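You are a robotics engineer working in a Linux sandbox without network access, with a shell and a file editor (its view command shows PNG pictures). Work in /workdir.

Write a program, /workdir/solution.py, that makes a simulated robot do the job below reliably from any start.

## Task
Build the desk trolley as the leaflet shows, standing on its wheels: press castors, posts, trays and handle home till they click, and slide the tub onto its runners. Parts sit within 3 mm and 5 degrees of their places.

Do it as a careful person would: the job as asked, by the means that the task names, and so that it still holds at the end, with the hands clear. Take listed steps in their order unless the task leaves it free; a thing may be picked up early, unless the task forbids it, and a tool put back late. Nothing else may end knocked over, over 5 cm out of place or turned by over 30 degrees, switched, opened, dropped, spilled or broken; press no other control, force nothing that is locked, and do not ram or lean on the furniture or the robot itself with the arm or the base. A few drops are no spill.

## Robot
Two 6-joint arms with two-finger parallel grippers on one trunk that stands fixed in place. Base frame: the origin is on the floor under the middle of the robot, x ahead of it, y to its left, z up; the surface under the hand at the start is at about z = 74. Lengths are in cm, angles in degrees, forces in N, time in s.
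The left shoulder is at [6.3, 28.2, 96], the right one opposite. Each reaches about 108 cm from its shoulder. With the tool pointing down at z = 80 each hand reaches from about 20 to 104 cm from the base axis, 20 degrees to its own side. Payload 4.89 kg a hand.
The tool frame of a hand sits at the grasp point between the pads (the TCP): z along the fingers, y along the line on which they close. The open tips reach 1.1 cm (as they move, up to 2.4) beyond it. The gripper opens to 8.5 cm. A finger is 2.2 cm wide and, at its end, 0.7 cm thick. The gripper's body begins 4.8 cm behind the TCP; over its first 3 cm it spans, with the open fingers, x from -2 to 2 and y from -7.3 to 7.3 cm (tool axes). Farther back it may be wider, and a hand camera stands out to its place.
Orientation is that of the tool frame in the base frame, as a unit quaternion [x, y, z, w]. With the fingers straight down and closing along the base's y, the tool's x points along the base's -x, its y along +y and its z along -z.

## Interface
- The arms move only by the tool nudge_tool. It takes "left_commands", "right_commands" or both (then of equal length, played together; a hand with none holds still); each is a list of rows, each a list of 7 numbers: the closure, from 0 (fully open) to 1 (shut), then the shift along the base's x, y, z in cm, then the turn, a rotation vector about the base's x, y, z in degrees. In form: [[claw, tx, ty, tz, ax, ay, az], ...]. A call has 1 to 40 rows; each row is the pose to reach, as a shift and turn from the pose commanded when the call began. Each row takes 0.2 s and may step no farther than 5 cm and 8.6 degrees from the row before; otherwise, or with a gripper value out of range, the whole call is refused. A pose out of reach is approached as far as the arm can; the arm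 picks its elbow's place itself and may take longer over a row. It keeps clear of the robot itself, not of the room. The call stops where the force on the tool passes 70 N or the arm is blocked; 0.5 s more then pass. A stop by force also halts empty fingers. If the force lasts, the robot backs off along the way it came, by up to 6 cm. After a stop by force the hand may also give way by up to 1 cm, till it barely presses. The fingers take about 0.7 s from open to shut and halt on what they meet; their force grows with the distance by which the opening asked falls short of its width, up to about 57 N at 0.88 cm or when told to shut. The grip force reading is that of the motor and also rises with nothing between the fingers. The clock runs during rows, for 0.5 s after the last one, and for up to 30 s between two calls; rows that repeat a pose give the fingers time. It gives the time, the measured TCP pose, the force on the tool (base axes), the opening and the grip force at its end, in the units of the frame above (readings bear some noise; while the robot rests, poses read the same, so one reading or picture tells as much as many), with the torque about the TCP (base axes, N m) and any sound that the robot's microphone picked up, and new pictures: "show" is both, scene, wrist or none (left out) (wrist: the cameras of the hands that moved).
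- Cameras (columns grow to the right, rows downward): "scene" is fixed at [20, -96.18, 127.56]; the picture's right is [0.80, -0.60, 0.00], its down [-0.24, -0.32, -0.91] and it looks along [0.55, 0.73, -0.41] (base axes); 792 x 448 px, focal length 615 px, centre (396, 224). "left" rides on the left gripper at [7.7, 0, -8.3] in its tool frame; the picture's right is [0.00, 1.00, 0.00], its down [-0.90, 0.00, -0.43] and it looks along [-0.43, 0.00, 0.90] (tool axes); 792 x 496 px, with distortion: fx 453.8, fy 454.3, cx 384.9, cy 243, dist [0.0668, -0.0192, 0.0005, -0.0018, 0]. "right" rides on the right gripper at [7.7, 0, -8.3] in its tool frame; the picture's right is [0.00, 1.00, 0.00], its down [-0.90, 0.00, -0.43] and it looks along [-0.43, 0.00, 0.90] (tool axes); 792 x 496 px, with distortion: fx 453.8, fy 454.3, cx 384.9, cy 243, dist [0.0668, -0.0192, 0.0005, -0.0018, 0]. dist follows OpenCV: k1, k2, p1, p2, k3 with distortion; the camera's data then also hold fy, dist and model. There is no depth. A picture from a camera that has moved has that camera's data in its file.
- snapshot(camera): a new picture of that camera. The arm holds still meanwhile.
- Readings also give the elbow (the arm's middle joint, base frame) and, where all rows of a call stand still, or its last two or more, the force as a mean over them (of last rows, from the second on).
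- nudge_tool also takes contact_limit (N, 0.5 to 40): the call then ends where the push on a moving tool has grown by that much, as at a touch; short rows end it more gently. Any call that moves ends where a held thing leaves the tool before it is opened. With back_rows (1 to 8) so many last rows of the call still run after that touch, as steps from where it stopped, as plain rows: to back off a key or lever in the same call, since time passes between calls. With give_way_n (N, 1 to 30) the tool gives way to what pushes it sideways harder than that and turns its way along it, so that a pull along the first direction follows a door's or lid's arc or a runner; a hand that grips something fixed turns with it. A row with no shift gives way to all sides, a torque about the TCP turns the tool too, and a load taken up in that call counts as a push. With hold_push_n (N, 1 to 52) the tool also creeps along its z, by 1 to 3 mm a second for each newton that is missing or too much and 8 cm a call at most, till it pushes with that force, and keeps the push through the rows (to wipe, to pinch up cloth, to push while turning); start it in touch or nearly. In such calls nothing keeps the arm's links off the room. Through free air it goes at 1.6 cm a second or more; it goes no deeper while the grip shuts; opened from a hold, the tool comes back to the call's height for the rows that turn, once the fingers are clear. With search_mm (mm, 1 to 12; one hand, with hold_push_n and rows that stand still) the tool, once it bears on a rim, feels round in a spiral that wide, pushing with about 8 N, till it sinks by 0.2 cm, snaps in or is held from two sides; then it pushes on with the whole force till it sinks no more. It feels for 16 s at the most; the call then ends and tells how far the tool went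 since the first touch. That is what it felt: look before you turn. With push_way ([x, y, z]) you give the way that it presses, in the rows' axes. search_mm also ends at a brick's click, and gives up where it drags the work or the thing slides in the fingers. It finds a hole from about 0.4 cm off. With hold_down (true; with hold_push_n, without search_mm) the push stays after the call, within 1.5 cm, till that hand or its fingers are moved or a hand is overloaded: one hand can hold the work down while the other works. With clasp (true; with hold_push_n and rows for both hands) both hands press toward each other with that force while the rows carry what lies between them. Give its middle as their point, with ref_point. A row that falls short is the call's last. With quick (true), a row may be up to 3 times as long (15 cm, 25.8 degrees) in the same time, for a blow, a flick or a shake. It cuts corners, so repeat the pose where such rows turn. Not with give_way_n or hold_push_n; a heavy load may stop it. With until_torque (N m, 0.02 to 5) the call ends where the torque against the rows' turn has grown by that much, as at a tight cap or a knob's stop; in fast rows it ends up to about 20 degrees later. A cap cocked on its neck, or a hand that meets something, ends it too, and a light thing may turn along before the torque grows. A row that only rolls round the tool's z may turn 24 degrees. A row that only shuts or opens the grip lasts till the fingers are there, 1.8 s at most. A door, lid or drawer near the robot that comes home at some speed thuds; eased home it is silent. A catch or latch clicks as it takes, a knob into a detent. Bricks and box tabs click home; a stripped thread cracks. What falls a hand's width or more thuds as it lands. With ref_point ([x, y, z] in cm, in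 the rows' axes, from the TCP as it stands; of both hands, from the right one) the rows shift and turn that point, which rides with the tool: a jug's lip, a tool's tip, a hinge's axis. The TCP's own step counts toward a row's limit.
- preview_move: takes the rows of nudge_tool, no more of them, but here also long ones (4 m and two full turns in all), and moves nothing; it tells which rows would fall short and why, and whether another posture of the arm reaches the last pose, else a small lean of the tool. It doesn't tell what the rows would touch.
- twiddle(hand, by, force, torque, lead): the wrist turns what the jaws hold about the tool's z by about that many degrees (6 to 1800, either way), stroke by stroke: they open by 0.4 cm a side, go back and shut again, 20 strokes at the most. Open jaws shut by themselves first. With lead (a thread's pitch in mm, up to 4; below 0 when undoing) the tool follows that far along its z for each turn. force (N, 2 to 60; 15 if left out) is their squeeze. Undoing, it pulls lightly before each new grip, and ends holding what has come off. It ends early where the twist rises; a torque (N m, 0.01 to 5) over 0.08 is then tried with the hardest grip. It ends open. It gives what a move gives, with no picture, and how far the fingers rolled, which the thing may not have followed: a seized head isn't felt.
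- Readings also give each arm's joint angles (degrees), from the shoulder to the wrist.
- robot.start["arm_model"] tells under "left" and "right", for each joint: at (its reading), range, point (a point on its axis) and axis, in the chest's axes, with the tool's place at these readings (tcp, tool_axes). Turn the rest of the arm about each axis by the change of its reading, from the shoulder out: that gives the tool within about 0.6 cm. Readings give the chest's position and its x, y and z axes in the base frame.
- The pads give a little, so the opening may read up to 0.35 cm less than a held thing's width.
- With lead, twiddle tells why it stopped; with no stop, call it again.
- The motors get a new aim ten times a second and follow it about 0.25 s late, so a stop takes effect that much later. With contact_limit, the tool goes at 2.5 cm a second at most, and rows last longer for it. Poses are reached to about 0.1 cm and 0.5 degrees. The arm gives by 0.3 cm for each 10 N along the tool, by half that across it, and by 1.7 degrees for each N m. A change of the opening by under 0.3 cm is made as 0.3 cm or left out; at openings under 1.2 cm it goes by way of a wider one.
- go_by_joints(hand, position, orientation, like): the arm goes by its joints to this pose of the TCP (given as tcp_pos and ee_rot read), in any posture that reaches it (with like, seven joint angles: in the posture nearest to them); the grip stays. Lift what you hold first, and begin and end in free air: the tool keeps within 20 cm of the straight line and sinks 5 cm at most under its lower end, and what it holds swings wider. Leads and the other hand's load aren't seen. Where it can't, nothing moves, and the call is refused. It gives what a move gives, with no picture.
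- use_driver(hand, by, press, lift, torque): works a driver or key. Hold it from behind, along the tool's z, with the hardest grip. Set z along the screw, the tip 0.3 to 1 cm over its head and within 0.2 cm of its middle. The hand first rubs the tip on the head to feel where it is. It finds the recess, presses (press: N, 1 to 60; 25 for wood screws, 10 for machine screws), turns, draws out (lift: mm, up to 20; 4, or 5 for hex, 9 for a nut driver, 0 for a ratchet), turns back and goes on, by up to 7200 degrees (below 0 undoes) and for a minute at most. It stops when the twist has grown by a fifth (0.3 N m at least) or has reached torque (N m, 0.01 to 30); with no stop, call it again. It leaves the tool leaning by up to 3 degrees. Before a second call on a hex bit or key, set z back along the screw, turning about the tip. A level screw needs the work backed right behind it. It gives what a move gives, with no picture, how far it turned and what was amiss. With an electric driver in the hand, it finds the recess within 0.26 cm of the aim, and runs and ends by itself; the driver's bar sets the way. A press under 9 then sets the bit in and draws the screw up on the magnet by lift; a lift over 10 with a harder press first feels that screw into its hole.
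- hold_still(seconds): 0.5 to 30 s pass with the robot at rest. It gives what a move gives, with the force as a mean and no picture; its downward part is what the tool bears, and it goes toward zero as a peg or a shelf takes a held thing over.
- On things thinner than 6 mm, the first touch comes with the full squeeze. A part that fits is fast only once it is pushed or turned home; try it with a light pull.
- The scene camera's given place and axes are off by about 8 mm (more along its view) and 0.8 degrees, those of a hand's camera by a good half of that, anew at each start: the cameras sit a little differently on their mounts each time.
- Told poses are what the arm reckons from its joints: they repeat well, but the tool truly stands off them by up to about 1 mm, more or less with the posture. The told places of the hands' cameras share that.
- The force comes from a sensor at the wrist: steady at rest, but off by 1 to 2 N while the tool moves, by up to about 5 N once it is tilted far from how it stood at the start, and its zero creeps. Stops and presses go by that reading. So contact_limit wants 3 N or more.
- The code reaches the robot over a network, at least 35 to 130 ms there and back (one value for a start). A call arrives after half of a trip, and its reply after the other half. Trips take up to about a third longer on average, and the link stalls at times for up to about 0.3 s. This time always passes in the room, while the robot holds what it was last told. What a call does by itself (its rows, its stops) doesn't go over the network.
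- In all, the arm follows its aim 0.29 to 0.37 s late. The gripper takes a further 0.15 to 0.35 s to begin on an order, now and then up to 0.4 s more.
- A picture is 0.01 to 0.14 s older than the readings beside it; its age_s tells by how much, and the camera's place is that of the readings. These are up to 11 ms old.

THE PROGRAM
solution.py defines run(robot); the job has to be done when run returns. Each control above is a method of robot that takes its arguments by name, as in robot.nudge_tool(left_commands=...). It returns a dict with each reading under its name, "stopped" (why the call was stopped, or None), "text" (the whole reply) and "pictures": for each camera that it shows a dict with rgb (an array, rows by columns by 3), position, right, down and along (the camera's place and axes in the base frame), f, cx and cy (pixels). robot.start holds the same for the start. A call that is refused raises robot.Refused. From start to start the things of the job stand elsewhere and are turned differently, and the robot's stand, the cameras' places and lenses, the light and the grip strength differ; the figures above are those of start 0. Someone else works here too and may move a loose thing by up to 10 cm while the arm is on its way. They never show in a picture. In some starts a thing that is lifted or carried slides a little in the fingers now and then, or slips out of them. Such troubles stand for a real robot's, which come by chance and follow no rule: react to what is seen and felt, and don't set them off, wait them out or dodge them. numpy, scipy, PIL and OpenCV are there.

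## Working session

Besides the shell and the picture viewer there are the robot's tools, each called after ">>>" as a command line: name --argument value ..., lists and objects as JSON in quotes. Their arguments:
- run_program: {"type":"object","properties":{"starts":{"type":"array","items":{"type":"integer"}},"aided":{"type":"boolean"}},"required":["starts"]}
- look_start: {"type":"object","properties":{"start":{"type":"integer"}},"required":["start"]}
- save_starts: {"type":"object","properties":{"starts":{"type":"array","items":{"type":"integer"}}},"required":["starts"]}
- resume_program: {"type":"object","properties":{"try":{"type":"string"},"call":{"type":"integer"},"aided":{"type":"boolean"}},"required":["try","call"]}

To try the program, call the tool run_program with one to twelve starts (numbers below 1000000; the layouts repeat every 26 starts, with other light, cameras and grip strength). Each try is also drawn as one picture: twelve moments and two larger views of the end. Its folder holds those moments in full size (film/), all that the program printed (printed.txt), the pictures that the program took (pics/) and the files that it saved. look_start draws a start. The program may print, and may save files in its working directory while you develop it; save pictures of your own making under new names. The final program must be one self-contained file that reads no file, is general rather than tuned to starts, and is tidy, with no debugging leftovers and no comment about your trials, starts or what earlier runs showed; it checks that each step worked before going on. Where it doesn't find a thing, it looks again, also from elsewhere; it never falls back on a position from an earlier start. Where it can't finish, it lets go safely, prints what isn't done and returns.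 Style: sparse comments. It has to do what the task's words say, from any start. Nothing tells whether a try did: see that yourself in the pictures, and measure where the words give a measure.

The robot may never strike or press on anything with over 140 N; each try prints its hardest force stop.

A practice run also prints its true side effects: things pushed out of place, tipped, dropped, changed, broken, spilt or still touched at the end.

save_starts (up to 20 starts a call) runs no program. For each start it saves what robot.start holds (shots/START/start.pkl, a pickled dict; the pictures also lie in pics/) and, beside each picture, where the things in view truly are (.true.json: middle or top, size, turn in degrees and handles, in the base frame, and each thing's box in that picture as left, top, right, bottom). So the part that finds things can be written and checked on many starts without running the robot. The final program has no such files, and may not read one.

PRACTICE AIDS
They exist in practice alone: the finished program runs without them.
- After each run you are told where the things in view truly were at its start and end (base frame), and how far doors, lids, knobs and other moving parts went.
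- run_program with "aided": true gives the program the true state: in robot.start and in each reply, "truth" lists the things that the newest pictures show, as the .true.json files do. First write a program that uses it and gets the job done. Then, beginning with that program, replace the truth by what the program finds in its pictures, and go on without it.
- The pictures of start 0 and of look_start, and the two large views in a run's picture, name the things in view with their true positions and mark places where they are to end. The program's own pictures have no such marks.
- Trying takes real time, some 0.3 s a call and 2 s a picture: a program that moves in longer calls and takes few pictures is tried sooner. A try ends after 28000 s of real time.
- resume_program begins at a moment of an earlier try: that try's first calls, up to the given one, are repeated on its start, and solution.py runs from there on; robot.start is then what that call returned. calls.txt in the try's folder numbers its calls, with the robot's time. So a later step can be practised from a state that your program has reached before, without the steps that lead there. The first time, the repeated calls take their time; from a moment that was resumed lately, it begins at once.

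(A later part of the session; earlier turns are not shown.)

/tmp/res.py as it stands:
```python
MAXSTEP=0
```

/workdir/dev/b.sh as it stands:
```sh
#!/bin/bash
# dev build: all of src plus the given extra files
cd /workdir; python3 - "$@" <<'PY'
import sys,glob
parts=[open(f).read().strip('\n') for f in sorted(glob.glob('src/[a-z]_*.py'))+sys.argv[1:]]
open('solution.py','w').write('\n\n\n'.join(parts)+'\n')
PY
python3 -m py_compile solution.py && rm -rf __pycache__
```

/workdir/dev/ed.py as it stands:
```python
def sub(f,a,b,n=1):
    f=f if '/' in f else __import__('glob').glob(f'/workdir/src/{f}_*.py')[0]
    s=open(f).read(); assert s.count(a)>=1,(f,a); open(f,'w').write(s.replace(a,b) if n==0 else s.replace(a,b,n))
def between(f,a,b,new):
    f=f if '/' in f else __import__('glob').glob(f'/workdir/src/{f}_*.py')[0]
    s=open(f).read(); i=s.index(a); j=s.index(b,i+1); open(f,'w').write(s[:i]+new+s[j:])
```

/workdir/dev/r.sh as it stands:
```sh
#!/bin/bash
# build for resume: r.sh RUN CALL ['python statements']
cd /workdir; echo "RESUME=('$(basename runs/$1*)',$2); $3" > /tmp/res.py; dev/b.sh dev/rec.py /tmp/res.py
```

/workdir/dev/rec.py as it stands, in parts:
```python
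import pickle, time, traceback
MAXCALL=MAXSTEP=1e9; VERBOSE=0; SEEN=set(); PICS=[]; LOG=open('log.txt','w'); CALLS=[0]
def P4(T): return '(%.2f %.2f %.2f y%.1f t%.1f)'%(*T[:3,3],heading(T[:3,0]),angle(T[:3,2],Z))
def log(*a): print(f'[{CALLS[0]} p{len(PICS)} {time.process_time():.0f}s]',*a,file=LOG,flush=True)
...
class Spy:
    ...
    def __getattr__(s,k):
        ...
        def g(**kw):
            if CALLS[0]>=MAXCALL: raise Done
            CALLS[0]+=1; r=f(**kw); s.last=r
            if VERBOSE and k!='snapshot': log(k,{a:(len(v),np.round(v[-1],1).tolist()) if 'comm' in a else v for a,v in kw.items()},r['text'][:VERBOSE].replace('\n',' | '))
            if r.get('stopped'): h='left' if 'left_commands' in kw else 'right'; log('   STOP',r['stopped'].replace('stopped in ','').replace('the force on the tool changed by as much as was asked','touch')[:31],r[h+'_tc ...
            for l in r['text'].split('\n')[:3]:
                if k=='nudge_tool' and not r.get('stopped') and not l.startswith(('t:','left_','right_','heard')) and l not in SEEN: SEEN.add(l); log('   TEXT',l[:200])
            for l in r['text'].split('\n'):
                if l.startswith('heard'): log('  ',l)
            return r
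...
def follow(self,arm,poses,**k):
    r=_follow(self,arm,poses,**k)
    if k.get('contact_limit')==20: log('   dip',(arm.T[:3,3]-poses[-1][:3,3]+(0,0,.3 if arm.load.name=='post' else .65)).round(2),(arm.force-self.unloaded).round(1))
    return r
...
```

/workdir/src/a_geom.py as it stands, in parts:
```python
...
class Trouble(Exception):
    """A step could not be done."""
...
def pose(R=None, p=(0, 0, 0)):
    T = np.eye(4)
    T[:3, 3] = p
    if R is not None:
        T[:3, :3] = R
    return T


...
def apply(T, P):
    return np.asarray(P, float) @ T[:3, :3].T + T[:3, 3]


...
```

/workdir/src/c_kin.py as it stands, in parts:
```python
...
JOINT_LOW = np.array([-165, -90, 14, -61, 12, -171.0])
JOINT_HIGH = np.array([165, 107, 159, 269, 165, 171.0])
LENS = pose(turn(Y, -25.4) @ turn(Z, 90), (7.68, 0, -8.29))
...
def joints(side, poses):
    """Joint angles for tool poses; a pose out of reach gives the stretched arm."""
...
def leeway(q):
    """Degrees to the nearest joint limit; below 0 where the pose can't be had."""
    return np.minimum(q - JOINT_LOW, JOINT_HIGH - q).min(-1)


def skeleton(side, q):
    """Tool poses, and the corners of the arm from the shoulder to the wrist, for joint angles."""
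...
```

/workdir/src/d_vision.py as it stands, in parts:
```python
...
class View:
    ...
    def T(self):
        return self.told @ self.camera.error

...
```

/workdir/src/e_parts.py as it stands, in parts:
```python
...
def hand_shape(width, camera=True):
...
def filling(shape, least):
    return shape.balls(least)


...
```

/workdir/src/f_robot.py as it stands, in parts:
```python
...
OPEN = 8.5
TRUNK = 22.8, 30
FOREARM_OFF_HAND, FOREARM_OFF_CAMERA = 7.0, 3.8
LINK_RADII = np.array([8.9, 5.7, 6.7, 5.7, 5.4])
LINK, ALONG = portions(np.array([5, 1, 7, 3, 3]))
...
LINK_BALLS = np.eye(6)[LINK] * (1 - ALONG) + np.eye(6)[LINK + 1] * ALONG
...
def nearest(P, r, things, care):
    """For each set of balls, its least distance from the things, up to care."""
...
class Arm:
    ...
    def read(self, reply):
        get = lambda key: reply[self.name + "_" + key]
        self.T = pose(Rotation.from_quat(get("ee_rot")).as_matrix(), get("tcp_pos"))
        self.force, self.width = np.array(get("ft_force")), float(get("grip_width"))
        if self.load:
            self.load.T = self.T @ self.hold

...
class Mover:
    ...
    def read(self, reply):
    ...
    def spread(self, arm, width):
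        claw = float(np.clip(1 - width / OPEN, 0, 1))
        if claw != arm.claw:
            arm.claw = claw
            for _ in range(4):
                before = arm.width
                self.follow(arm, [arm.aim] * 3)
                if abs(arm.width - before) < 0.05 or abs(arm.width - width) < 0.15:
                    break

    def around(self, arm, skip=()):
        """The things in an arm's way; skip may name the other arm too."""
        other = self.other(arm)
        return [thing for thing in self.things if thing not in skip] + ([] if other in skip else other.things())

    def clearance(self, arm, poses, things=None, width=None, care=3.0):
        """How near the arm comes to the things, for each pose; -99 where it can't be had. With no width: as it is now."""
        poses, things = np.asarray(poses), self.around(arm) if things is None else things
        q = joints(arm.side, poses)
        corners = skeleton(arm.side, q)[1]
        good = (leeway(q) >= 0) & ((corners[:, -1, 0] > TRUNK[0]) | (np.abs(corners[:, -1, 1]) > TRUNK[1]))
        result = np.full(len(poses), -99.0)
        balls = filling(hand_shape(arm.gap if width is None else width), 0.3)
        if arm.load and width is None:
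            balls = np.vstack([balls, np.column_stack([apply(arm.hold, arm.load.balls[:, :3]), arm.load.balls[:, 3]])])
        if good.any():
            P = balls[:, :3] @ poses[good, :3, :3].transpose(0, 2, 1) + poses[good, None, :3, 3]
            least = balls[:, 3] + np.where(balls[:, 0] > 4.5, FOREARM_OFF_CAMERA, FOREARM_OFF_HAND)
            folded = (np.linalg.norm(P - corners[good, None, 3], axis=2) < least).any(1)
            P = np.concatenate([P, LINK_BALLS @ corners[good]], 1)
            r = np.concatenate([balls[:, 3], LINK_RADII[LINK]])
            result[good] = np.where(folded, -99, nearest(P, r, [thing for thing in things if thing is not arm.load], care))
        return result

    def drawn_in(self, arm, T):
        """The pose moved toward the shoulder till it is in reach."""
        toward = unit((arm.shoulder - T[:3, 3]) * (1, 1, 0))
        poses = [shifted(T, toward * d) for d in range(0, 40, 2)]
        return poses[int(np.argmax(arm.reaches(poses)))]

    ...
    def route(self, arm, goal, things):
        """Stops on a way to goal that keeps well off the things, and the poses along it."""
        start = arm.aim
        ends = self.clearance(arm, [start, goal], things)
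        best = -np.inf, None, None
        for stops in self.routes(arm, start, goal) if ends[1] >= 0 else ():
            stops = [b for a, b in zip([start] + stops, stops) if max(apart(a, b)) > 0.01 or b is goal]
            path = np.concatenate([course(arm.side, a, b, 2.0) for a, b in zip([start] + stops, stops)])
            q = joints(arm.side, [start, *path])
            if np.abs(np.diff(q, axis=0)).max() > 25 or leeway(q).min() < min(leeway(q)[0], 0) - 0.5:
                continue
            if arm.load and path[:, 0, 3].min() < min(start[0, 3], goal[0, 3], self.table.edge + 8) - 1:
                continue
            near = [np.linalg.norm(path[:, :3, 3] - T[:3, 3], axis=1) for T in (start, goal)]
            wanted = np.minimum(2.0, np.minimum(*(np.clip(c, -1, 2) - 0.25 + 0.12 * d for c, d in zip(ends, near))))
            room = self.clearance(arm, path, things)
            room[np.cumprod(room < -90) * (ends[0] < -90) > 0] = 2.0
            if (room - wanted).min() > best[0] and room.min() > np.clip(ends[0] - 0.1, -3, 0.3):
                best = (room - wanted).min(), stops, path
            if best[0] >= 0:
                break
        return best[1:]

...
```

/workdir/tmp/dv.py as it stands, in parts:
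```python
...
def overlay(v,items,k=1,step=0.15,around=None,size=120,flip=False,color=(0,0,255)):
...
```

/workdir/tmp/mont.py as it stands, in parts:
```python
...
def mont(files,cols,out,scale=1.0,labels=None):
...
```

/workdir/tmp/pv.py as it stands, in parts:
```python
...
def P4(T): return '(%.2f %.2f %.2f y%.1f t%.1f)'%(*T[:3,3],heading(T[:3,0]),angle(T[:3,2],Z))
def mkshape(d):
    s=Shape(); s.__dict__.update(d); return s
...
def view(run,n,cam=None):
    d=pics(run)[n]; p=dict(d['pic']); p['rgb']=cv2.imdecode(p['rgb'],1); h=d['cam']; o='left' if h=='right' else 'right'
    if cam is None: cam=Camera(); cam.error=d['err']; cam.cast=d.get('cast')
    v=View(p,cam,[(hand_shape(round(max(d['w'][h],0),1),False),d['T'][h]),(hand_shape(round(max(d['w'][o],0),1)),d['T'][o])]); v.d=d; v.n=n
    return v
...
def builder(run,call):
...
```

```bash
cd /workdir; for n in 105 106 107 108 110 113 114 118 119 123 128; do echo "--- $n"; grep -n -E '!!|travel|SHORT|TEXT' runs/049_start$n/log.txt | cut -c1-200 | head -12; done
```

```text
--- 105
57:[277 p57 79s] !! locate_trolley the trolley is not where it was pics [56] scores [0.31]
219:[846 p146 145s] !! push_tub the tub can't be reached to push it pics [144, 145] scores [0.79, 0.69]
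224:[884 p160 152s] !! push_tub the tub can't be reached to push it pics [158, 159] scores [0.75, 0.64]
229:[918 p174 158s] !! push_tub the tub can't be reached to push it pics [172, 173] scores [0.77, 0.63]
234:[954 p188 163s] !! push_tub the tub can't be reached to push it pics [186, 187] scores [0.76, 0.63]
239:[988 p202 170s] !! push_tub the tub can't be reached to push it pics [200, 201] scores [0.76, 0.63]
244:[1022 p216 175s] !! push_tub the tub can't be reached to push it pics [214, 215] scores [0.78, 0.63]
--- 106
116:[471 p78 96s] !! poke the shelf didn't click home pics [77] scores [0.7]
145:[586 p101 111s] !! approach the post is not where it was pics [100] scores [0.84]
153:[625 p114 116s]    travel right (75.37 10.13 87.11 y120.3 t160.0) -> (79.05 -31.94 102.45 y-90.0 t160.1) [0.63 3.  ] other (46.04 45.96 103.97 y170.0 t170.0)
154:[625 p114 116s] !! insert the post slipped out of the fingers pics [113] scores [0.84]
179:[711 p132 125s] !! fetch no post is in view pics [130, 131] scores [0.75, 0.71]
183:[738 p144 132s] !! fetch no post is in view pics [136, 137, 133, 143] scores [0.77]
187:[764 p156 137s] !! fetch no post is in view pics [148, 149, 155, 144] scores [0.8]
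191:[790 p168 141s] !! fetch no post is in view pics [160, 161, 167, 157] scores [0.79]
195:[816 p180 147s] !! fetch no post is in view pics [172, 173, 179, 169] scores [0.77]
199:[842 p192 152s] !! fetch no post is in view pics [184, 181, 185, 191] scores [0.8]
--- 107
--- 108
155:[568 p88 100s] !! approach the top is not where it was pics [87] scores [0.03]
--- 110
144:[529 p91 118s] !! poke the shelf didn't click home pics [90] scores [0.66]
--- 113
230:[890 p148 166s] !! push_tub the tub can't be reached to push it pics [146, 147] scores [0.75, 0.65]
235:[928 p162 172s] !! push_tub the tub can't be reached to push it pics [160, 161] scores [0.8, 0.66]
--- 114
118:[472 p80 104s] !! poke the shelf didn't click home pics [79] scores [0.73]
120:[476 p80 104s]    SHORT right (84.54 -5.88 98.10 y-90.0 t179.4) -> (71.63 -7.00 109.81 y-165.8 t163.6) at (71.59 -7.01 109.08 y-165.5 t163.8) other (45.99 45.95 103.98 y170.0 t170.0)
--- 118
176:[638 p99 122s]    SHORT left (76.07 -8.56 105.08 y-135.8 t157.5) -> (46.00 46.00 104.00 y170.0 t170.0) at (45.93 45.98 103.33 y169.9 t170.6) other (66.99 -6.04 103.98 y175.9 t125.6)
--- 119
17:[119 p37 64s] !! locate_trolley the trolley is not where it was pics [36] scores [0.83]
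64:[325 p76 120s] !! locate_trolley the trolley is not where it was pics [75] scores [0.25]
217:[848 p154 175s] !! locate_tub the tub doesn't hang on its runners pics [152, 153] scores [0.34, 0.58]
221:[889 p168 180s] !! locate_tub the tub doesn't hang on its runners pics [166, 167] scores [0.25, 0.59]
225:[923 p182 186s] !! locate_tub the tub doesn't hang on its runners pics [180, 181] scores [0.23, 0.6]
229:[960 p196 191s] !! locate_tub the tub doesn't hang on its runners pics [194, 195] scores [0.27, 0.59]
233:[995 p210 197s] !! locate_tub the tub doesn't hang on its runners pics [208, 209] scores [0.24, 0.6]
237:[1029 p224 203s] !! locate_tub the tub doesn't hang on its runners pics [222, 223] scores [0.26, 0.58]
--- 123
41:[195 p48 88s] !! fetch no castor is in view pics [46, 47] scores [0.82, 0.73]
45:[222 p60 103s] !! fetch no castor is in view pics [51] scores [0.16]
64:[314 p80 119s]    travel left (81.66 7.40 88.19 y57.9 t125.7) -> (52.89 -11.32 75.36 y-90.6 t90.0) [3.   1.77] other (46.05 -46.02 104.01 y-170.1 t169.6)
65:[314 p80 119s] !! approach there is no free way for the arm pics [79] scores [0.95]
--- 128
25:[148 p42 99s] !! approach the fingers didn't get to the castor pics [41] scores [0.74]
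33:[196 p58 141s] !! put_aside there is no free spot for the castor pics [57] scores [0.75]
36:[202 p61 142s] !! put_aside there is no free spot for the castor pics [60, 59, 58] scores [0.87]
39:[208 p64 144s] !! put_aside there is no free spot for the castor pics [61, 62, 63] scores [0.84]
42:[214 p67 145s] !! put_aside there is no free spot for the castor pics [66, 65, 64] scores [0.86]
45:[220 p70 146s] !! put_aside there is no free spot for the castor pics [67, 69, 68] scores [0.84]
47:[220 p70 147s] !! put_aside there is no free spot for the castor pics [67, 69, 68] scores [0.84]
```

```bash
cd /workdir; sed -n 1,66p runs/049_start111/log.txt | cut -c1-240 | sed -n '20,66p'; sed -n '311,320p' runs/049_start111/calls.txt | cut -c1-330
```

```text
[135 p38 68s] == step 3 wall 467
[135 p38 68s] mount_castor [9.2 5.7 0. ]
[143 p41 73s]    inspect -> castor(68.76 4.66 74.79 y-52.7 t63.9) pics [38, 40, 39] scores [0.6]
[150 p42 74s]    approach -> left castor(68.75 4.67 74.74 y-53.6 t64.0) G(w3.1 o4.6 c1.40) tool (70.87 5.16 78.05 y36.4 t178.0) pics [41] scores [0.8]
[152 p42 74s]    close -> 3.28
[160 p44 76s]    measure -> castor(87.28 2.61 81.20 y-59.7 t0.6) base(81.60 -6.53 76.58 y90.2 t179.9) hold [-2.07 -0.91  3.28]  pics [42, 43] scores [0.68, 0.77]
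[164 p44 76s]    dip [-0.06 -0.01  0.82] [-0.1  0.   2.9]
[165 p44 76s]    STOP row 4 (left hand): touch; the c [85.82, 0.82, 81.98] [0.5, -1.3, -0.4]
[165 p44 76s]    insert -> [-0.09 -0.05  0.8 ] [ 0.1  0.4 -0.3] tool (85.82 0.82 81.98 y30.6 t114.9)
[173 p44 76s]    relax (85.78 0.59 79.95 y31.7 t114.0) [-0.8 -2.4 12.6] False
[180 p46 77s] !! measure the castor or the trolley is not where it was pics [44, 45] scores [0.32, 0.79]
[180 p46 77s] recover
[186 p49 78s] put_aside left
[186 p49 78s] set_down left (79.34 27.16 74.86 y-53.6 t64.0)
[189 p49 78s]    relax (81.42 27.73 78.21 y36.6 t177.8) [-1.3  1.   0.3] False
[220 p61 96s]    take_stock -> base(81.57 -5.90 76.63 y91.2 t179.9) shelf(99.14 21.79 74.00 y175.0 t0.1) top(88.95 -39.53 75.11 y-86.1 t0.0) tub(70.22 -48.15 73.98 y65.0 t0.0) handle(84.99 15.32 75.21 y-165.0 t102.1) castor(92.43 -6.23 75.4
[220 p61 96s] mount_castor [9.2 5.7 0. ]
[227 p64 103s]    inspect -> castor(80.82 29.55 74.74 y47.0 t67.5) pics [62, 61, 63] scores [0.67]
[234 p65 103s]    approach -> left castor(80.74 29.48 74.75 y50.0 t68.0) G(w3.1 o4.6 c1.20) tool (83.09 28.03 77.38 y144.8 t154.7) pics [64] scores [0.76]
[236 p65 103s]    close -> 3.35
[242 p67 104s]    measure -> castor(86.99 3.46 81.30 y46.3 t1.2) base(81.58 -5.92 76.56 y91.0 t179.9) hold [ 1.59 -0.92  3.3 ]  pics [65, 66] scores [0.84, 0.75]
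[246 p67 104s]    dip [ 0.07 -0.04  0.63] [-0.1  0.5  0.5]
[247 p67 104s]    insert -> [0.05 0.   0.14] [-0.2 -0.2  0.5] tool (86.91 4.82 81.49 y134.1 t135.0)
[250 p67 104s]    heard: snap
[250 p67 104s]    relax (86.90 4.84 81.31 y134.2 t134.3) [-1.5  1.3 16.8] True
[253 p67 104s] == step 4 wall 690
[253 p67 104s] mount_castor [ 9.2 -5.7  0. ]
[260 p70 110s]    inspect -> castor(92.45 -6.18 75.35 y-163.2 t89.5) pics [68, 69, 67] scores [0.64]
[260 p70 112s] make_room castor(92.45 -6.18 75.35 y-163.2 t89.5)
[260 p70 112s] drag 
[268 p71 113s]    approach -> left base(81.63 -5.90 76.60 y90.9 t179.9) G(w6.0 o6.0 c0.00) tool (81.67 -5.88 79.09 y91.0 t179.8) pics [70] scores [0.88]
[275 p72 113s]    locate_trolley -> base(78.32 -6.71 76.63 y91.0 t180.0) pics [71] scores [0.89]
[282 p75 116s]    inspect -> castor(92.44 -6.20 75.40 y-163.5 t89.8) pics [73, 72, 74] scores [0.62]
[290 p76 117s]    approach -> left castor(92.49 -6.23 75.35 y-163.6 t89.5) G(w3.1 o4.6 c1.20) tool (90.69 -3.62 77.00 y-73.7 t155.4) pics [75] scores [0.81]
[292 p76 117s]    close -> 3.35
[302 p78 118s]    measure -> castor(72.34 2.36 81.13 y135.2 t1.4) base(78.31 -6.82 76.57 y90.9 t179.9) hold [ 2.2  -0.95  2.8 ]  pics [76, 77] scores [0.8, 0.72]
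[306 p78 118s]    dip [-0.01  0.03  0.67] [-0.7  0.6 -0.5]
[307 p78 118s]    insert -> [-0.04  0.03  0.13] [-0.1  0.9 -0.6] tool (70.67 1.75 81.20 y-137.8 t114.7)
[310 p78 118s]    heard: snap
[310 p78 118s]    relax (70.71 1.65 81.02 y-137.3 t113.6) [-2.7  2.1 17.5] True
[313 p78 118s] == step 5 wall 789
[313 p78 118s] turn_over
[313 p78 118s] carry_base  
[313 p78 119s] drag_to_edge
[313 p78 119s] drag 
[314 p78 119s]    STOP row 3 (left hand): the force on [68.85, -1.8, 79.94] [79.4, -5.7, -15.5]
[315 p78 119s]    STOP row 2 (left hand): the force on [71.68, -1.56, 79.21] [28.8, -5.5, 2.3]
311 576.8 s nudge_tool
312 578.9 s nudge_tool
313 580.3 s nudge_tool
314 582.8 s nudge_tool
315 585.0 s nudge_tool
316 589.9 s nudge_tool
317 590.9 s hold_still
318 593.4 s nudge_tool
319 593.9 s nudge_tool
320 594.5 s nudge_tool
```

```bash
cd /workdir/tmp; cat pv.py | head -60; cat > e1.py <<'E'
from pv import *
b=builder('049_start111',313); a=b.left
print(P4(a.T),a.T[:3,2].round(2),a.width,b.table.edge)
q=joints(1,[a.T]); print(q.round(0),leeway(q)); print(skeleton(1,q)[1].round(0)); print(b.clearance(a,[a.T]))
E
python3 e1.py; ls ../runs/049_start111/film | head -20
```

```text
#!/usr/bin/env python3
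"""pv.py RUN n n n [-k zoom] [-c cols] [-raw] [-z size]: logged pictures with their fits -> tmp/a.png"""
import sys; sys.path.insert(0,'/workdir/tmp')
from dv import *
load_src('abcdefghij',globals())
def P4(T): return '(%.2f %.2f %.2f y%.1f t%.1f)'%(*T[:3,3],heading(T[:3,0]),angle(T[:3,2],Z))
def mkshape(d):
    s=Shape(); s.__dict__.update(d); return s
_c={}
def pics(run):
    if run not in _c: _c[run]=pickle.load(open((glob.glob(f'/workdir/runs/{run}/pics.pkl')+glob.glob(f'/workdir/runs/{run}*/pics.pkl'))[0],'rb'))
    return _c[run]
def view(run,n,cam=None):
    d=pics(run)[n]; p=dict(d['pic']); p['rgb']=cv2.imdecode(p['rgb'],1); h=d['cam']; o='left' if h=='right' else 'right'
    if cam is None: cam=Camera(); cam.error=d['err']; cam.cast=d.get('cast')
    v=View(p,cam,[(hand_shape(round(max(d['w'][h],0),1),False),d['T'][h]),(hand_shape(round(max(d['w'][o],0),1)),d['T'][o])]); v.d=d; v.n=n
    return v
def states(run): return pickle.load(open((glob.glob(f'/workdir/runs/{run}/states.pkl')+glob.glob(f'/workdir/runs/{run}*/states.pkl'))[0],'rb'))
def builder(run,call):
    class R: pass
    d=pickle.load(open(f'/workdir/tmp/states/{run}.pkl','rb')) if call is None else states(run)[call]
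    s=Builder.__new__(Builder); s.left,s.right=s.arms=[Arm(h) for h in HANDS]; s.random=np.random.default_rng(1); s.snapped=False
    s.wanted=dict(d['wanted']); s.things=[]
    for t in d['things']:
        th=Thing(t['name'],mkshape(t['shape'])); th.__dict__.update({k:v for k,v in t.items() if k!='shape'}); s.things.append(th)
    s.table,s.leaflet,s.trolley=s.things[:3]; s.holders=s.parts('holder'); s.wheel_seats=[]; s.tub_off=0; s.unloaded=np.zeros(3); s.__dict__.update(d.get('more',{})); s.tub=(s.parts('hanging tub') or [None])[0]
    for a,(e,c,claw,T,w) in zip(s.arms,d['arms']): a.camera.error,a.camera.cast,a.claw,a.T,a.aim,a.width=e,c,claw,T,T,w
    return s
if __name__=='__main__':
    a=sys.argv[1:]; opt=lambda k,d: float(a.pop(a.index(k)+1)) if k in a else d
    k,c,z,sc=opt('-k',1),opt('-c',2),opt('-z',0),opt('-s',1); ims=[]; ns=[int(x) for x in a[1:] if x.isdigit()]
    for n in ns:
        v=view(a[0],n); fits=[] if '-raw' in a else [(mkshape(s),T) for s,T,_ in v.d['fits'][-2:]]
        mid=lambda f: apply(f[1],np.mean(f[0].bounds(),0))
        if '-lab' in a: v.image=PAL[v.label][...,::-1].astype(np.float32)/1.15
        ims.append(overlay(v,fits,k,0.15,mid((mkshape(v.d['fits'][-2:][0][0]),v.d['fits'][-2:][0][1])) if z else None,z,flip=True))
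    mont(ims,int(c),'/workdir/tmp/a.png',sc,labels=ns)
(66.86 -2.33 82.65 y-138.2 t114.4) [ 0.63  0.66 -0.41] 4.57 59.4
[[ 43.  57.  76. 134. 156.  86.]] [9.401]
[[[ -3.  32.  96.]
  [ 23.   8. 119.]
  [ 32.  18. 119.]
  [ 53.  -2.  92.]
  [ 44. -12.  92.]
  [ 52. -18.  93.]]]
[3.]
00_0s.png
01_35s.png
02_117s.png
03_169s.png
04_244s.png
05_400s.png
06_555s.png
07_844s.png
08_989s.png
09_1158s.png
10_1424s.png
11_1633s.png
```

```bash
cd /workdir; python3 - <<'E'
s=open('dev/rec.py').read()
s=s.replace("""            if r.get('stopped'): h=""","""            for h,sd in (('left',1),('right',-1)):
                if h+'_commands' in kw:
                    qr=np.delete(np.array(r[h+'_joint angles']),2); qm=joints(sd,[pose(Rotation.from_quat(r[h+'_ee_rot']).as_matrix(),r[h+'_tcp_pos'])])[0]
                    if np.abs(qr-qm).max()>6 or JOINTS: log('   JOINTS',h,qr.round(0),'model',qm.round(0),np.round(r[h+'_tcp_pos'],1),len(kw[h+'_commands']),'t',r['t'],r['text'].split('\\n')[0][:150]*(not r['text'].startswith('t:')))
            if r.get('stopped'): h=""").replace("VERBOSE=0;","VERBOSE=JOINTS=0;")
open('dev/rec.py','w').write(s)
E
dev/r.sh 049_start111 253 'MAXCALL=315; JOINTS=1'
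```

```text
(no output)
```

>>> resume_program --try "049_start111" --call 253

```text
start 111: the program ran to its end; ended at 589 s after 62 calls; force stops 2, the hardest at 144 N; side effects: none; picture: runs/050_start111/film.png
truly, at the start (base frame, cm): desk trolley base middle [81.5, -6.5, 75.3], turned -90.0 degrees; small hanging tub middle [70.2, -48.2, 75.8], turned 65.0 degrees; small castor middle [66.2, -1.3, 74.7], turned -55.0 degrees; small castor middle [68.6, 4.2, 74.6], turned 99.0 degrees; small castor middle [78.3, -23.9, 74.7], turned 96.0 degrees; small castor middle [92.6, -6.7, 75.3], turned -164.0 degrees; short post middle [63.7, 35.4, 79.5], turned -85.0 degrees; short post middle [64.2, 30.5, 79.5], turned -85.0 degrees; short post middle [64.6, 25.5, 79.5], turned -85.0 degrees; short post middle [65.1, 20.5, 79.5], turned -85.0 degrees; desk trolley shelf middle [99.2, 21.8, 75.3], turned -5.0 degrees; desk trolley top middle [89.0, -39.6, 75.8], turned -86.0 degrees; small push handle middle [82.2, 14.8, 75.9], turned -168.0 degrees; short post middle [69.1, 35.9, 79.5], turned -85.0 degrees; short post middle [69.6, 30.9, 79.5], turned -85.0 degrees; short post middle [70.0, 26.0, 79.5], turned -85.0 degrees
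truly, at the end (base frame, cm):
```

```bash
cd /workdir; tail -42 runs/050_start111/log.txt | cut -c1-250
```

```text
[285 p8 16s]    JOINTS left [ 14.  67.  38. 118.  68. 123.] model [ 14.  67.  38. 118.  68. 123.] [90.  -1.1 82.4] 6 t 539.0 
[287 p9 17s]    JOINTS left [ 14.  70.  36. 119.  69. 123.] model [ 14.  70.  36. 119.  69. 123.] [90.3 -2.  80.6] 3 t 540.5 
[288 p9 17s]    JOINTS left [ 14.  70.  34. 117.  69. 123.] model [ 14.  70.  34. 117.  69. 123.] [90.4 -2.  80.5] 2 t 541.5 
[289 p9 17s]    JOINTS left [ 14.  70.  35. 118.  69. 123.] model [ 14.  70.  35. 118.  69. 123.] [90.4 -2.  80.5] 2 t 542.6 
[290 p9 17s]    JOINTS left [ 15.  75.  30. 118.  69. 124.] model [ 15.  75.  31. 118.  69. 124.] [90.7 -3.6 76.9] 6 t 545.1 
[290 p9 17s]    approach -> left castor(92.49 -6.27 75.34 y-163.7 t89.7) G(w3.1 o4.6 c1.20) tool (90.69 -3.62 76.94 y-73.1 t155.5) pics [8] scores [0.82]
[291 p9 17s]    JOINTS left [ 15.  75.  30. 118.  69. 124.] model [ 15.  75.  31. 118.  69. 124.] [90.7 -3.6 77. ] 3 t 546.9 
[292 p9 17s]    JOINTS left [ 15.  75.  30. 118.  69. 124.] model [ 15.  75.  31. 118.  69. 124.] [90.7 -3.6 77. ] 3 t 548.2 
[292 p9 17s]    close -> 3.35
[293 p9 17s]    JOINTS left [ 15.  72.  30. 115.  69. 124.] model [ 15.  72.  30. 115.  69. 124.] [90.7 -3.6 80.9] 4 t 549.7 
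[294 p9 17s]    JOINTS right [-29. -20. 124. 112.  84. -39.] model [-29. -20. 124. 112.  84. -39.] [ 46. -46. 104.] 16 t 553.6 
[295 p9 17s]    JOINTS left [ 15.  69.  25. 107.  69. 124.] model [ 15.  69.  25. 107.  69. 124.] [90.8 -3.6 88.3] 4 t 555.1 
[296 p9 17s]    JOINTS left [ 38.  53.  78. 143. 155.  76.] model [ 38.  53.  78. 144. 155.  76.] [70.7  1.8 88.4] 18 t 559.3 
[297 p9 17s]    JOINTS left [ 38.  56.  78. 147. 154.  77.] model [ 38.  56.  78. 147. 155.  77.] [70.7  1.8 84.4] 3 t 560.6 
[300 p10 17s]    JOINTS right [  17.   54.   24.   69.   75. -123.] model [  17.   54.   24.   69.   75. -123.] [ 75.6  -0.4 104. ] 21 t 566.8 
[301 p10 17s]    JOINTS right [  17.   53.   42.   86.   75. -123.] model [  17.   53.   42.   85.   75. -123.] [75.7 -0.4 93.4] 4 t 568.3 
[302 p11 18s]    measure -> castor(72.47 2.25 81.18 y135.6 t1.8) base(78.41 -6.92 76.57 y90.8 t180.0) hold [ 2.26 -0.95  2.74]  pics [9, 10] scores [0.79, 0.72]
[303 p11 19s]    JOINTS left [ 38.  58.  76. 145. 155.  76.] model [ 38.  58.  76. 146. 155.  76.] [70.9  1.7 83.2] 2 t 571.1 
[304 p11 19s]    JOINTS left [ 38.  58.  76. 146. 155.  76.] model [ 38.  58.  76. 146. 155.  76.] [70.9  1.7 83.2] 2 t 572.2 
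[305 p11 19s]    JOINTS left [ 38.  58.  76. 146. 155.  76.] model [ 38.  58.  76. 146. 155.  76.] [70.9  1.7 83.2] 2 t 573.2 
[306 p11 19s]    JOINTS left [ 38.  59.  76. 147. 155.  76.] model [ 38.  59.  76. 147. 155.  76.] [70.9  1.7 81.8] 10 t 575.9 
[306 p11 19s]    dip [0.04 0.   0.67] [-0.7  0.   0.5]
[307 p11 19s]    JOINTS left [ 38.  60.  76. 147. 155.  76.] model [ 38.  60.  76. 147. 155.  76.] [70.9  1.7 81.2] 4 t 577.4 
[307 p11 19s]    insert -> [0.03 0.02 0.15] [ 0.2 -0.5  0.1] tool (70.88 1.71 81.25 y-136.2 t114.5)
[308 p11 19s]    JOINTS left [ 38.  60.  76. 147. 155.  76.] model [ 38.  60.  76. 147. 155.  77.] [70.9  1.7 81.2] 2 t 578.5 
[309 p11 19s]    JOINTS left [ 38.  60.  76. 147. 156.  77.] model [ 38.  60.  76. 147. 156.  77.] [70.9  1.7 81.2] 2 t 579.5 
[310 p11 19s]    JOINTS left [ 38.  60.  76. 147. 156.  77.] model [ 38.  60.  76. 147. 156.  77.] [70.9  1.6 81. ] 2 t 580.6 
[310 p11 19s]    heard: snap
[310 p11 19s]    relax (70.90 1.62 81.02 y-135.4 t113.7) [-1.   0.4 16.7] True
[311 p11 19s]    JOINTS left [ 38.  60.  76. 147. 156.  77.] model [ 38.  60.  76. 147. 156.  77.] [70.9  1.6 81. ] 2 t 581.4 
[312 p11 19s]    JOINTS left [ 38.  60.  75. 147. 156.  77.] model [ 38.  61.  75. 147. 156.  77.] [71.   1.6 80.9] 3 t 583.7 
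[313 p11 19s]    JOINTS left [ 42.  58.  75. 133. 156.  87.] model [ 43.  57.  75. 133. 155.  88.] [67.1 -2.3 82.6] 5 t 585.4 
[313 p11 19s] == step 5 wall 336
[313 p11 19s] turn_over
[313 p11 19s] carry_base  
[313 p11 19s] drag_to_edge
[313 p11 19s] drag 
[314 p11 19s]    JOINTS left [ 42.  64.  72. 146. 158.  88.] model [ 42.  64.  72. 145. 159.  88.] [69.4 -2.5 79.8] 3 t 588.1 
[314 p11 19s]    STOP row 3 (left hand): the force on [69.42, -2.49, 79.82] [41.8, -20.6, -5.1]
[315 p11 19s]    JOINTS left [ 40.  65.  72. 155. 155.  81.] model [ 41.  65.  72. 155. 155.  81.] [70.8 -2.3 79.1] 3 t 589.5 
[315 p11 19s]    STOP row 2 (left hand): the force on [70.83, -2.27, 79.11] [25.8, -4.7, 2.1]
[315 p11 19s] end
```

```bash
cd /workdir/tmp; cat >> e1.py <<'E'
w=skeleton(1,q)[1][0]
for g in (3.3,4.6,6,8.5):
    b_=filling(hand_shape(g,False),0.3); d=np.linalg.norm(apply(a.T,b_[:,:3])-w[3],axis=1)-b_[:,3]; print(g,d.min().round(2),b_[d.argmin()].round(1))
b_=filling(hand_shape(g),0.3); b_=b_[b_[:,0]>4.5]; print((np.linalg.norm(apply(a.T,b_[:,:3])-w[3],axis=1)-b_[:,3]).min())
print(a.T.round(2))
for k in range(2,5):
  A,B=w[k],w[k+1]; P=apply(a.T,filling(hand_shape(6),0.3)[:,:3]); r=filling(hand_shape(6),0.3)[:,3]
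  t=np.clip((P-A)@(B-A)/((B-A)@(B-A)),0,1); print(k,(np.linalg.norm(P-A-t[:,None]*(B-A),axis=1)-r).min())
E
python3 e1.py | tail -13; grep -v '^\[' ../runs/050_start111/printed.txt | head; ls ../runs/050_start111/ ../runs/050_start111/film
```

```text
[3.]
3.3 7.46 [  0.    0.  -12.8   4. ]
4.6 7.22 [ 0.   5.1 -7.5  1.2]
6 6.92 [ 0.   5.3 -7.9  1.2]
8.5 6.39 [ 0.   5.7 -8.5  1.2]
13.24471410088543
[[-0.31 -0.72  0.63 66.86]
 [-0.28  0.7   0.66 -2.33]
 [-0.91  0.03 -0.41 82.65]
 [ 0.    0.    0.    1.  ]]
2 6.918829027751145
3 6.211105561533278
4 0.9999999999999991
../runs/050_start111/:
calls.txt
film
film.png
log.txt
pics
pics.pkl
printed.txt
solution.py
states.pkl

../runs/050_start111/film:
00_0s.png
01_23s.png
02_50s.png
03_70s.png
04_127s.png
05_160s.png
06_204s.png
07_258s.png
08_322s.png
09_400s.png
10_496s.png
11_589s.png
```

```bash
cd /workdir; PYTHONPATH=dev python3 - <<'E'
from ed import *
sub('c',"JOINT_HIGH = np.array([165, 107, 159, 269, 165, 171.0])","JOINT_HIGH = np.array([165, 107, 159, 269, 155, 171.0])")
sub('f',"TRUNK = 22.8, 30\nFOREARM_OFF_HAND, FOREARM_OFF_CAMERA = 7.0, 3.8","""TRUNK = 22.8, 30
KNUCKLES = np.array([(0, 5.7, -8.5, 1.2), (0, -5.7, -8.5, 1.2), (0, 0, -12.8, 4.0), (0, 0, -9, 4.0), (8, 0, -9.8, -2.2)])
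FOREARM_END = 7.9""")
between('f',"    def clearance(","    def drawn_in(",'''    def clearance(self, arm, poses, things=None, width=None, care=3.0, anyway=False):
        """How near the arm comes to the things, for each pose; -99 where it can't be had. With no width: as it is now."""
        poses, things = np.asarray(poses), self.around(arm) if things is None else things
        carried = lambda balls, T: balls[:, :3] @ T[:, :3, :3].transpose(0, 2, 1) + T[:, None, :3, 3]
        q = joints(arm.side, poses)
        corners = skeleton(arm.side, q)[1]
        folded = (np.linalg.norm(carried(KNUCKLES, poses) - corners[:, None, 3], axis=2) < KNUCKLES[:, 3] + FOREARM_END).any(1)
        off_trunk = (corners[:, -1, 0] > TRUNK[0]) | (np.abs(corners[:, -1, 1]) > TRUNK[1])
        good = (leeway(q) >= 0) & off_trunk & ~folded | anyway
        result = np.full(len(poses), -99.0)
        balls = filling(hand_shape(arm.gap if width is None else width), 0.3)
        if arm.load and width is None:
            balls = np.vstack([balls, np.column_stack([apply(arm.hold, arm.load.balls[:, :3]), arm.load.balls[:, 3]])])
        if good.any():
            P = np.concatenate([carried(balls, poses[good]), LINK_BALLS @ corners[good]], 1)
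            r = np.concatenate([balls[:, 3], LINK_RADII[LINK]])
            result[good] = nearest(P, r, [thing for thing in things if thing is not arm.load], care)
        return result

''')
sub('f',"        ends = self.clearance(arm, [start, goal], things)\n","        ends = self.clearance(arm, [start, goal], things, anyway=np.array([True, False]))\n")
sub('f',"""            room = self.clearance(arm, path, things)
            room[np.cumprod(room < -90) * (ends[0] < -90) > 0] = 2.0
""","""            room = self.clearance(arm, path, things, anyway=np.arange(len(path)) < 3 * cramped)
""")
sub('f',"        best = -np.inf, None, None\n","        cramped = self.clearance(arm, [start], [])[0] < 0\n        best = -np.inf, None, None\n")
sub('f',"""                self.follow(arm, [arm.aim] * 3)
""","""                if "force" in (self.follow(arm, [arm.aim] * 3) or ""):
                    raise Trouble("the fingers met something")
""")
E
grep -h STOP runs/04[79]*/log.txt | sed 's/.*STOP//; s/\[.*//; s/row [0-9]*//' | sort | uniq -c; for n in 105 113; do echo "-- $n"; grep -A14 -m1 hang_tub runs/049_start$n/log.txt | cut -c1-230 | tail -4;  grep -A12 -m1 push_tub runs/049_start$n/log.txt | cut -c1-200; done; tail -12 runs/049_start113/log.txt | cut -c1-200
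```

```text
      2   (left hand): the arm was  
      3   (left hand): the force on 
      3   (left hand): touch; the  
      2   (left hand): touch; the c 
      3   (right hand): the held th 
     26   (right hand): touch; the  
-- 105
[796 p136 137s]    STOP row 7 (right hand): touch; the  [65.44, -13.94, 100.15] [0.7, 0.3, -1.1]
[806 p139 140s]    measure -> tub(68.00 -11.47 95.56 y-90.8 t0.6) base(83.93 -11.66 79.21 y-90.5 t0.1) hold [-1.35 -5.54  5.6 ]  pics [136, 137, 138] scores [0.69, 0.69]
[809 p139 140s] steady left  
[816 p140 140s]    approach -> left base(83.96 -11.74 79.20 y-90.4 t0.1) G(w0.6 o3.0 c0.45) tool (82.98 -1.72 103.07 y179.6 t155.3) pics [139] scores [0.59]
[828 p142 141s] push_tub
[834 p144 143s]    locate_tub -> (-0.11 -5.15 0.00 y-0.2 t0.4) base(83.95 -11.73 79.15 y-90.5 t0.1) pics [142, 143] scores [0.69, 0.71]
[846 p146 145s]    locate_tub -> (0.08 0.45 0.01 y0.2 t0.1) base(83.92 -11.72 79.14 y-90.6 t0.2) pics [144, 145] scores [0.79, 0.69]
[846 p146 145s] !! push_tub the tub can't be reached to push it pics [144, 145] scores [0.79, 0.69]
[846 p146 145s] recover
[880 p158 150s]    take_stock -> base(83.95 -11.73 79.12 y-90.5 t0.0) hanging tub(84.43 -11.79 95.22 y-90.4 t0.3) 3 0
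[880 p158 150s] push_tub
[884 p160 152s]    locate_tub -> (0.04 0.46 -0.02 y0.2 t0.4) base(83.84 -11.76 79.22 y-90.5 t0.1) pics [158, 159] scores [0.75, 0.64]
[884 p160 152s] !! push_tub the tub can't be reached to push it pics [158, 159] scores [0.75, 0.64]
[884 p160 152s] recover
[914 p172 157s]    take_stock -> base(83.93 -11.74 79.16 y-90.6 t0.0) hanging tub(84.33 -11.77 95.26 y-90.3 t0.6) 3 0
[914 p172 157s] push_tub
[918 p174 158s]    locate_tub -> (0.04 0.46 -0.02 y0.2 t0.4) base(83.86 -11.75 79.22 y-90.5 t0.2) pics [172, 173] scores [0.77, 0.63]
-- 113
[814 p132 154s]    measure -> tub(58.35 -7.65 95.41 y89.8 t0.9) base(74.29 -7.16 79.16 y-90.3 t0.1) hold [ 0.84 -5.53  5.11]  pics [129, 130, 131] scores [0.69, 0.73]
[823 p135 157s]    measure -> tub(59.53 -6.88 95.10 y89.5 t0.8) base(74.34 -7.14 79.07 y-90.2 t0.2) hold [ 0.64 -5.48  5.54]  pics [132, 133, 134] scores [0.61, 0.71]
[826 p135 157s] steady left  
[834 p136 158s]    approach -> left base(74.21 -7.23 79.10 y-90.6 t0.3) G(w0.6 o3.0 c0.29) tool (74.65 2.80 102.74 y179.6 t174.7) pics [135] scores [0.76]
[874 p144 162s] push_tub
[878 p146 164s]    locate_tub -> (-0.04 -5.07 0.03 y0.1 t0.6) base(74.55 -7.21 79.13 y-89.8 t0.1) pics [144, 145] scores [0.67, 0.65]
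[890 p148 166s]    locate_tub -> (0.09 0.34 0.13 y-0.5 t0.6) base(74.55 -7.21 79.08 y-89.8 t0.1) pics [146, 147] scores [0.75, 0.65]
[890 p148 166s] !! push_tub the tub can't be reached to push it pics [146, 147] scores [0.75, 0.65]
[890 p148 166s] recover
[924 p160 170s]    take_stock -> base(74.54 -7.15 79.06 y-89.7 t0.1) hanging tub(74.93 -7.29 95.28 y-90.4 t0.6) 3 0
[924 p160 170s] push_tub
[928 p162 172s]    locate_tub -> (-0.23 0.31 -0.05 y0.4 t0.6) base(74.45 -7.22 79.14 y-89.7 t0.1) pics [160, 161] scores [0.8, 0.66]
[928 p162 172s] !! push_tub the tub can't be reached to push it pics [160, 161] scores [0.8, 0.66]
[928 p162 172s] recover
[960 p174 176s]    take_stock -> base(74.54 -7.18 79.13 y-89.8 t0.0) hanging tub(74.78 -6.97 95.16 y-89.3 t0.5) 3 0
[960 p174 176s] push_tub
[964 p176 178s]    locate_tub -> (-0.07 0.09 0.06 y-0.6 t0.7) base(74.47 -7.17 79.10 y-89.7 t0.1) pics [174, 175] scores [0.79, 0.66]
[890 p148 166s]    locate_tub -> (0.09 0.34 0.13 y-0.5 t0.6) base(74.55 -7.21 79.08 y-89.8 t0.1) pics [146, 147] scores [0.75, 0.65]
[890 p148 166s] !! push_tub the tub can't be reached to push it pics [146, 147] scores [0.75, 0.65]
[890 p148 166s] recover
[924 p160 170s]    take_stock -> base(74.54 -7.15 79.06 y-89.7 t0.1) hanging tub(74.93 -7.29 95.28 y-90.4 t0.6) 3 0
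[924 p160 170s] push_tub
[928 p162 172s]    locate_tub -> (-0.23 0.31 -0.05 y0.4 t0.6) base(74.45 -7.22 79.14 y-89.7 t0.1) pics [160, 161] scores [0.8, 0.66]
[928 p162 172s] !! push_tub the tub can't be reached to push it pics [160, 161] scores [0.8, 0.66]
[928 p162 172s] recover
[960 p174 176s]    take_stock -> base(74.54 -7.18 79.13 y-89.8 t0.0) hanging tub(74.78 -6.97 95.16 y-89.3 t0.5) 3 0
[960 p174 176s] push_tub
[964 p176 178s]    locate_tub -> (-0.07 0.09 0.06 y-0.6 t0.7) base(74.47 -7.17 79.10 y-89.7 t0.1) pics [174, 175] scores [0.79, 0.66]
[965 p176 178s] end
```

```bash
cd /workdir/tmp; python3 pv.py 049_start105 144 145 -k 1 -c 1 && cp a.png b.png && python3 pv.py 049_start105 144 145 -raw -k 1 -c 1 && python3 -c "
import cv2,numpy as np
cv2.imwrite('a.png',np.hstack([cv2.imread('b.png'),cv2.imread('a.png')]))"; grep -n 'def tub_shape' -A24 ../src/e_parts.py; grep -n '^TUB\|^WALL\|^RIM\|TIER' ../src/e_parts.py
```

```text
75:def tub_shape():
76-    """From the middle of its underside; the flanges toward +-x ride on the runners."""
77-    s, under = Shape().box((-5.5, -5.4, 0.03), (5.5, 5.4, 0.85), 0), TUB_RIM - 0.22
78-    for k in (-1, 1):
79-        s.box((k * 6.61, -6.2, under), (k * 5.69, 6.2, TUB_RIM), 0).box((-6.61, k * 6.2, under), (6.61, k * 5.67, TUB_RIM), 0)
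80-        s.box((k * 5.88, -4.7, 0.4), (k * 5.6, 4.7, under), 0).box((-4.8, k * 5.8, 0.4), (4.8, k * 5.55, under), 0)
81-        for x, y, z in ((6.61, 6.2, TUB_RIM), (6.61, 6.2, under), (5.69, 5.67, TUB_RIM)):
82-            s.line((k * x, -y, z), (k * x, y, z)).line((-x, k * y, z), (x, k * y, z))
83-        s.rounded(k * 5.9 * X - 4.7 * Y, k * 5.9 * X + 4.7 * Y, Z - k * X, 0.4, 0)
84-        s.rounded(k * TUB_WALL * Y - 4.8 * X, k * TUB_WALL * Y + 4.8 * X, Z - k * Y, 0.4, 0)
85-        for corner in np.array([(4.8 * k, -4.72, 0), (4.8 * k, 4.72, 0)]):
86-            s.rod(corner + 0.4 * Z, corner + 3 * Z, 1.1, caps=(0, 0))
87-            s.box(corner - 1.15 * np.sign(corner) + 0.3 * Z, corner + 0.72 * np.sign(corner) + 3.05 * Z, 0)
88-    return s
89-
90-
91-def fingertip(width):
92-    """How far the tips reach beyond the TCP at this opening."""
93-    return 2.35 - 5.7 * (1 - np.sqrt(1 - (max(width / 2 - 0.55, 0) / 5.7) ** 2))
94-
95-
96-@functools.cache
97-def hand_shape(width, camera=True):
98-    s, tip, gap = Shape(), fingertip(width), width / 2
99-    for k in (-1, 1):
4:WALL_X, WALL_Y, WALL, RIM, FLOOR = 10.34, 6.85, 0.64, 2.6, 0.55
8:POST, SPIGOT, TIER = 8.55, 1.15, 10.11
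11:TUB_RIM, TUB_WALL, TUB_HANGS, TUB_SAG = 3.6, 5.82, 0.55, 3.0
```

View /workdir/tmp/a.png

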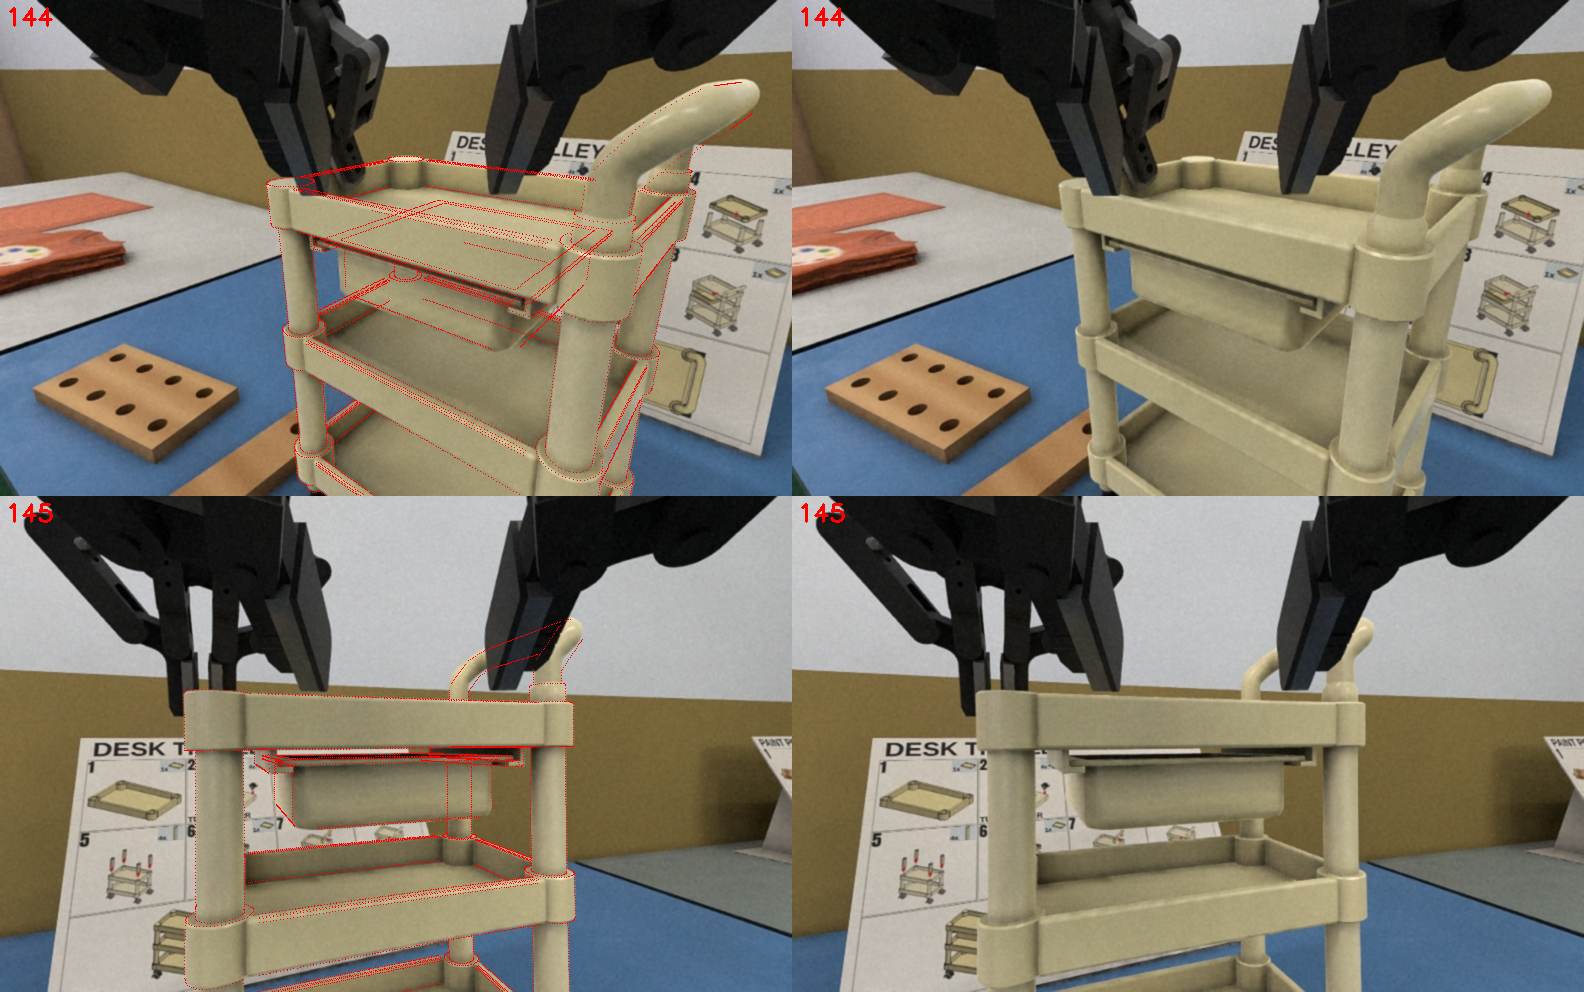

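```bash
cd /workdir/tmp; cat > e2.py <<'E'
from pv import *
ims=[]
for n,c in ((144,(420,290)),(145,(380,290))):
    v=view('049_start105',n); fits=[(mkshape(s),T) for s,T,_ in v.d['fits'][-2:]]
    for f in ([],fits[:1]):
        ims.append(overlay(v,f,3,0.15,apply(fits[0][1],(0,-5.8,2)),290,flip=True)[230:-230])
mont(ims,2,'a.png',1)
E
python3 e2.py
```

```text
(no output)
```

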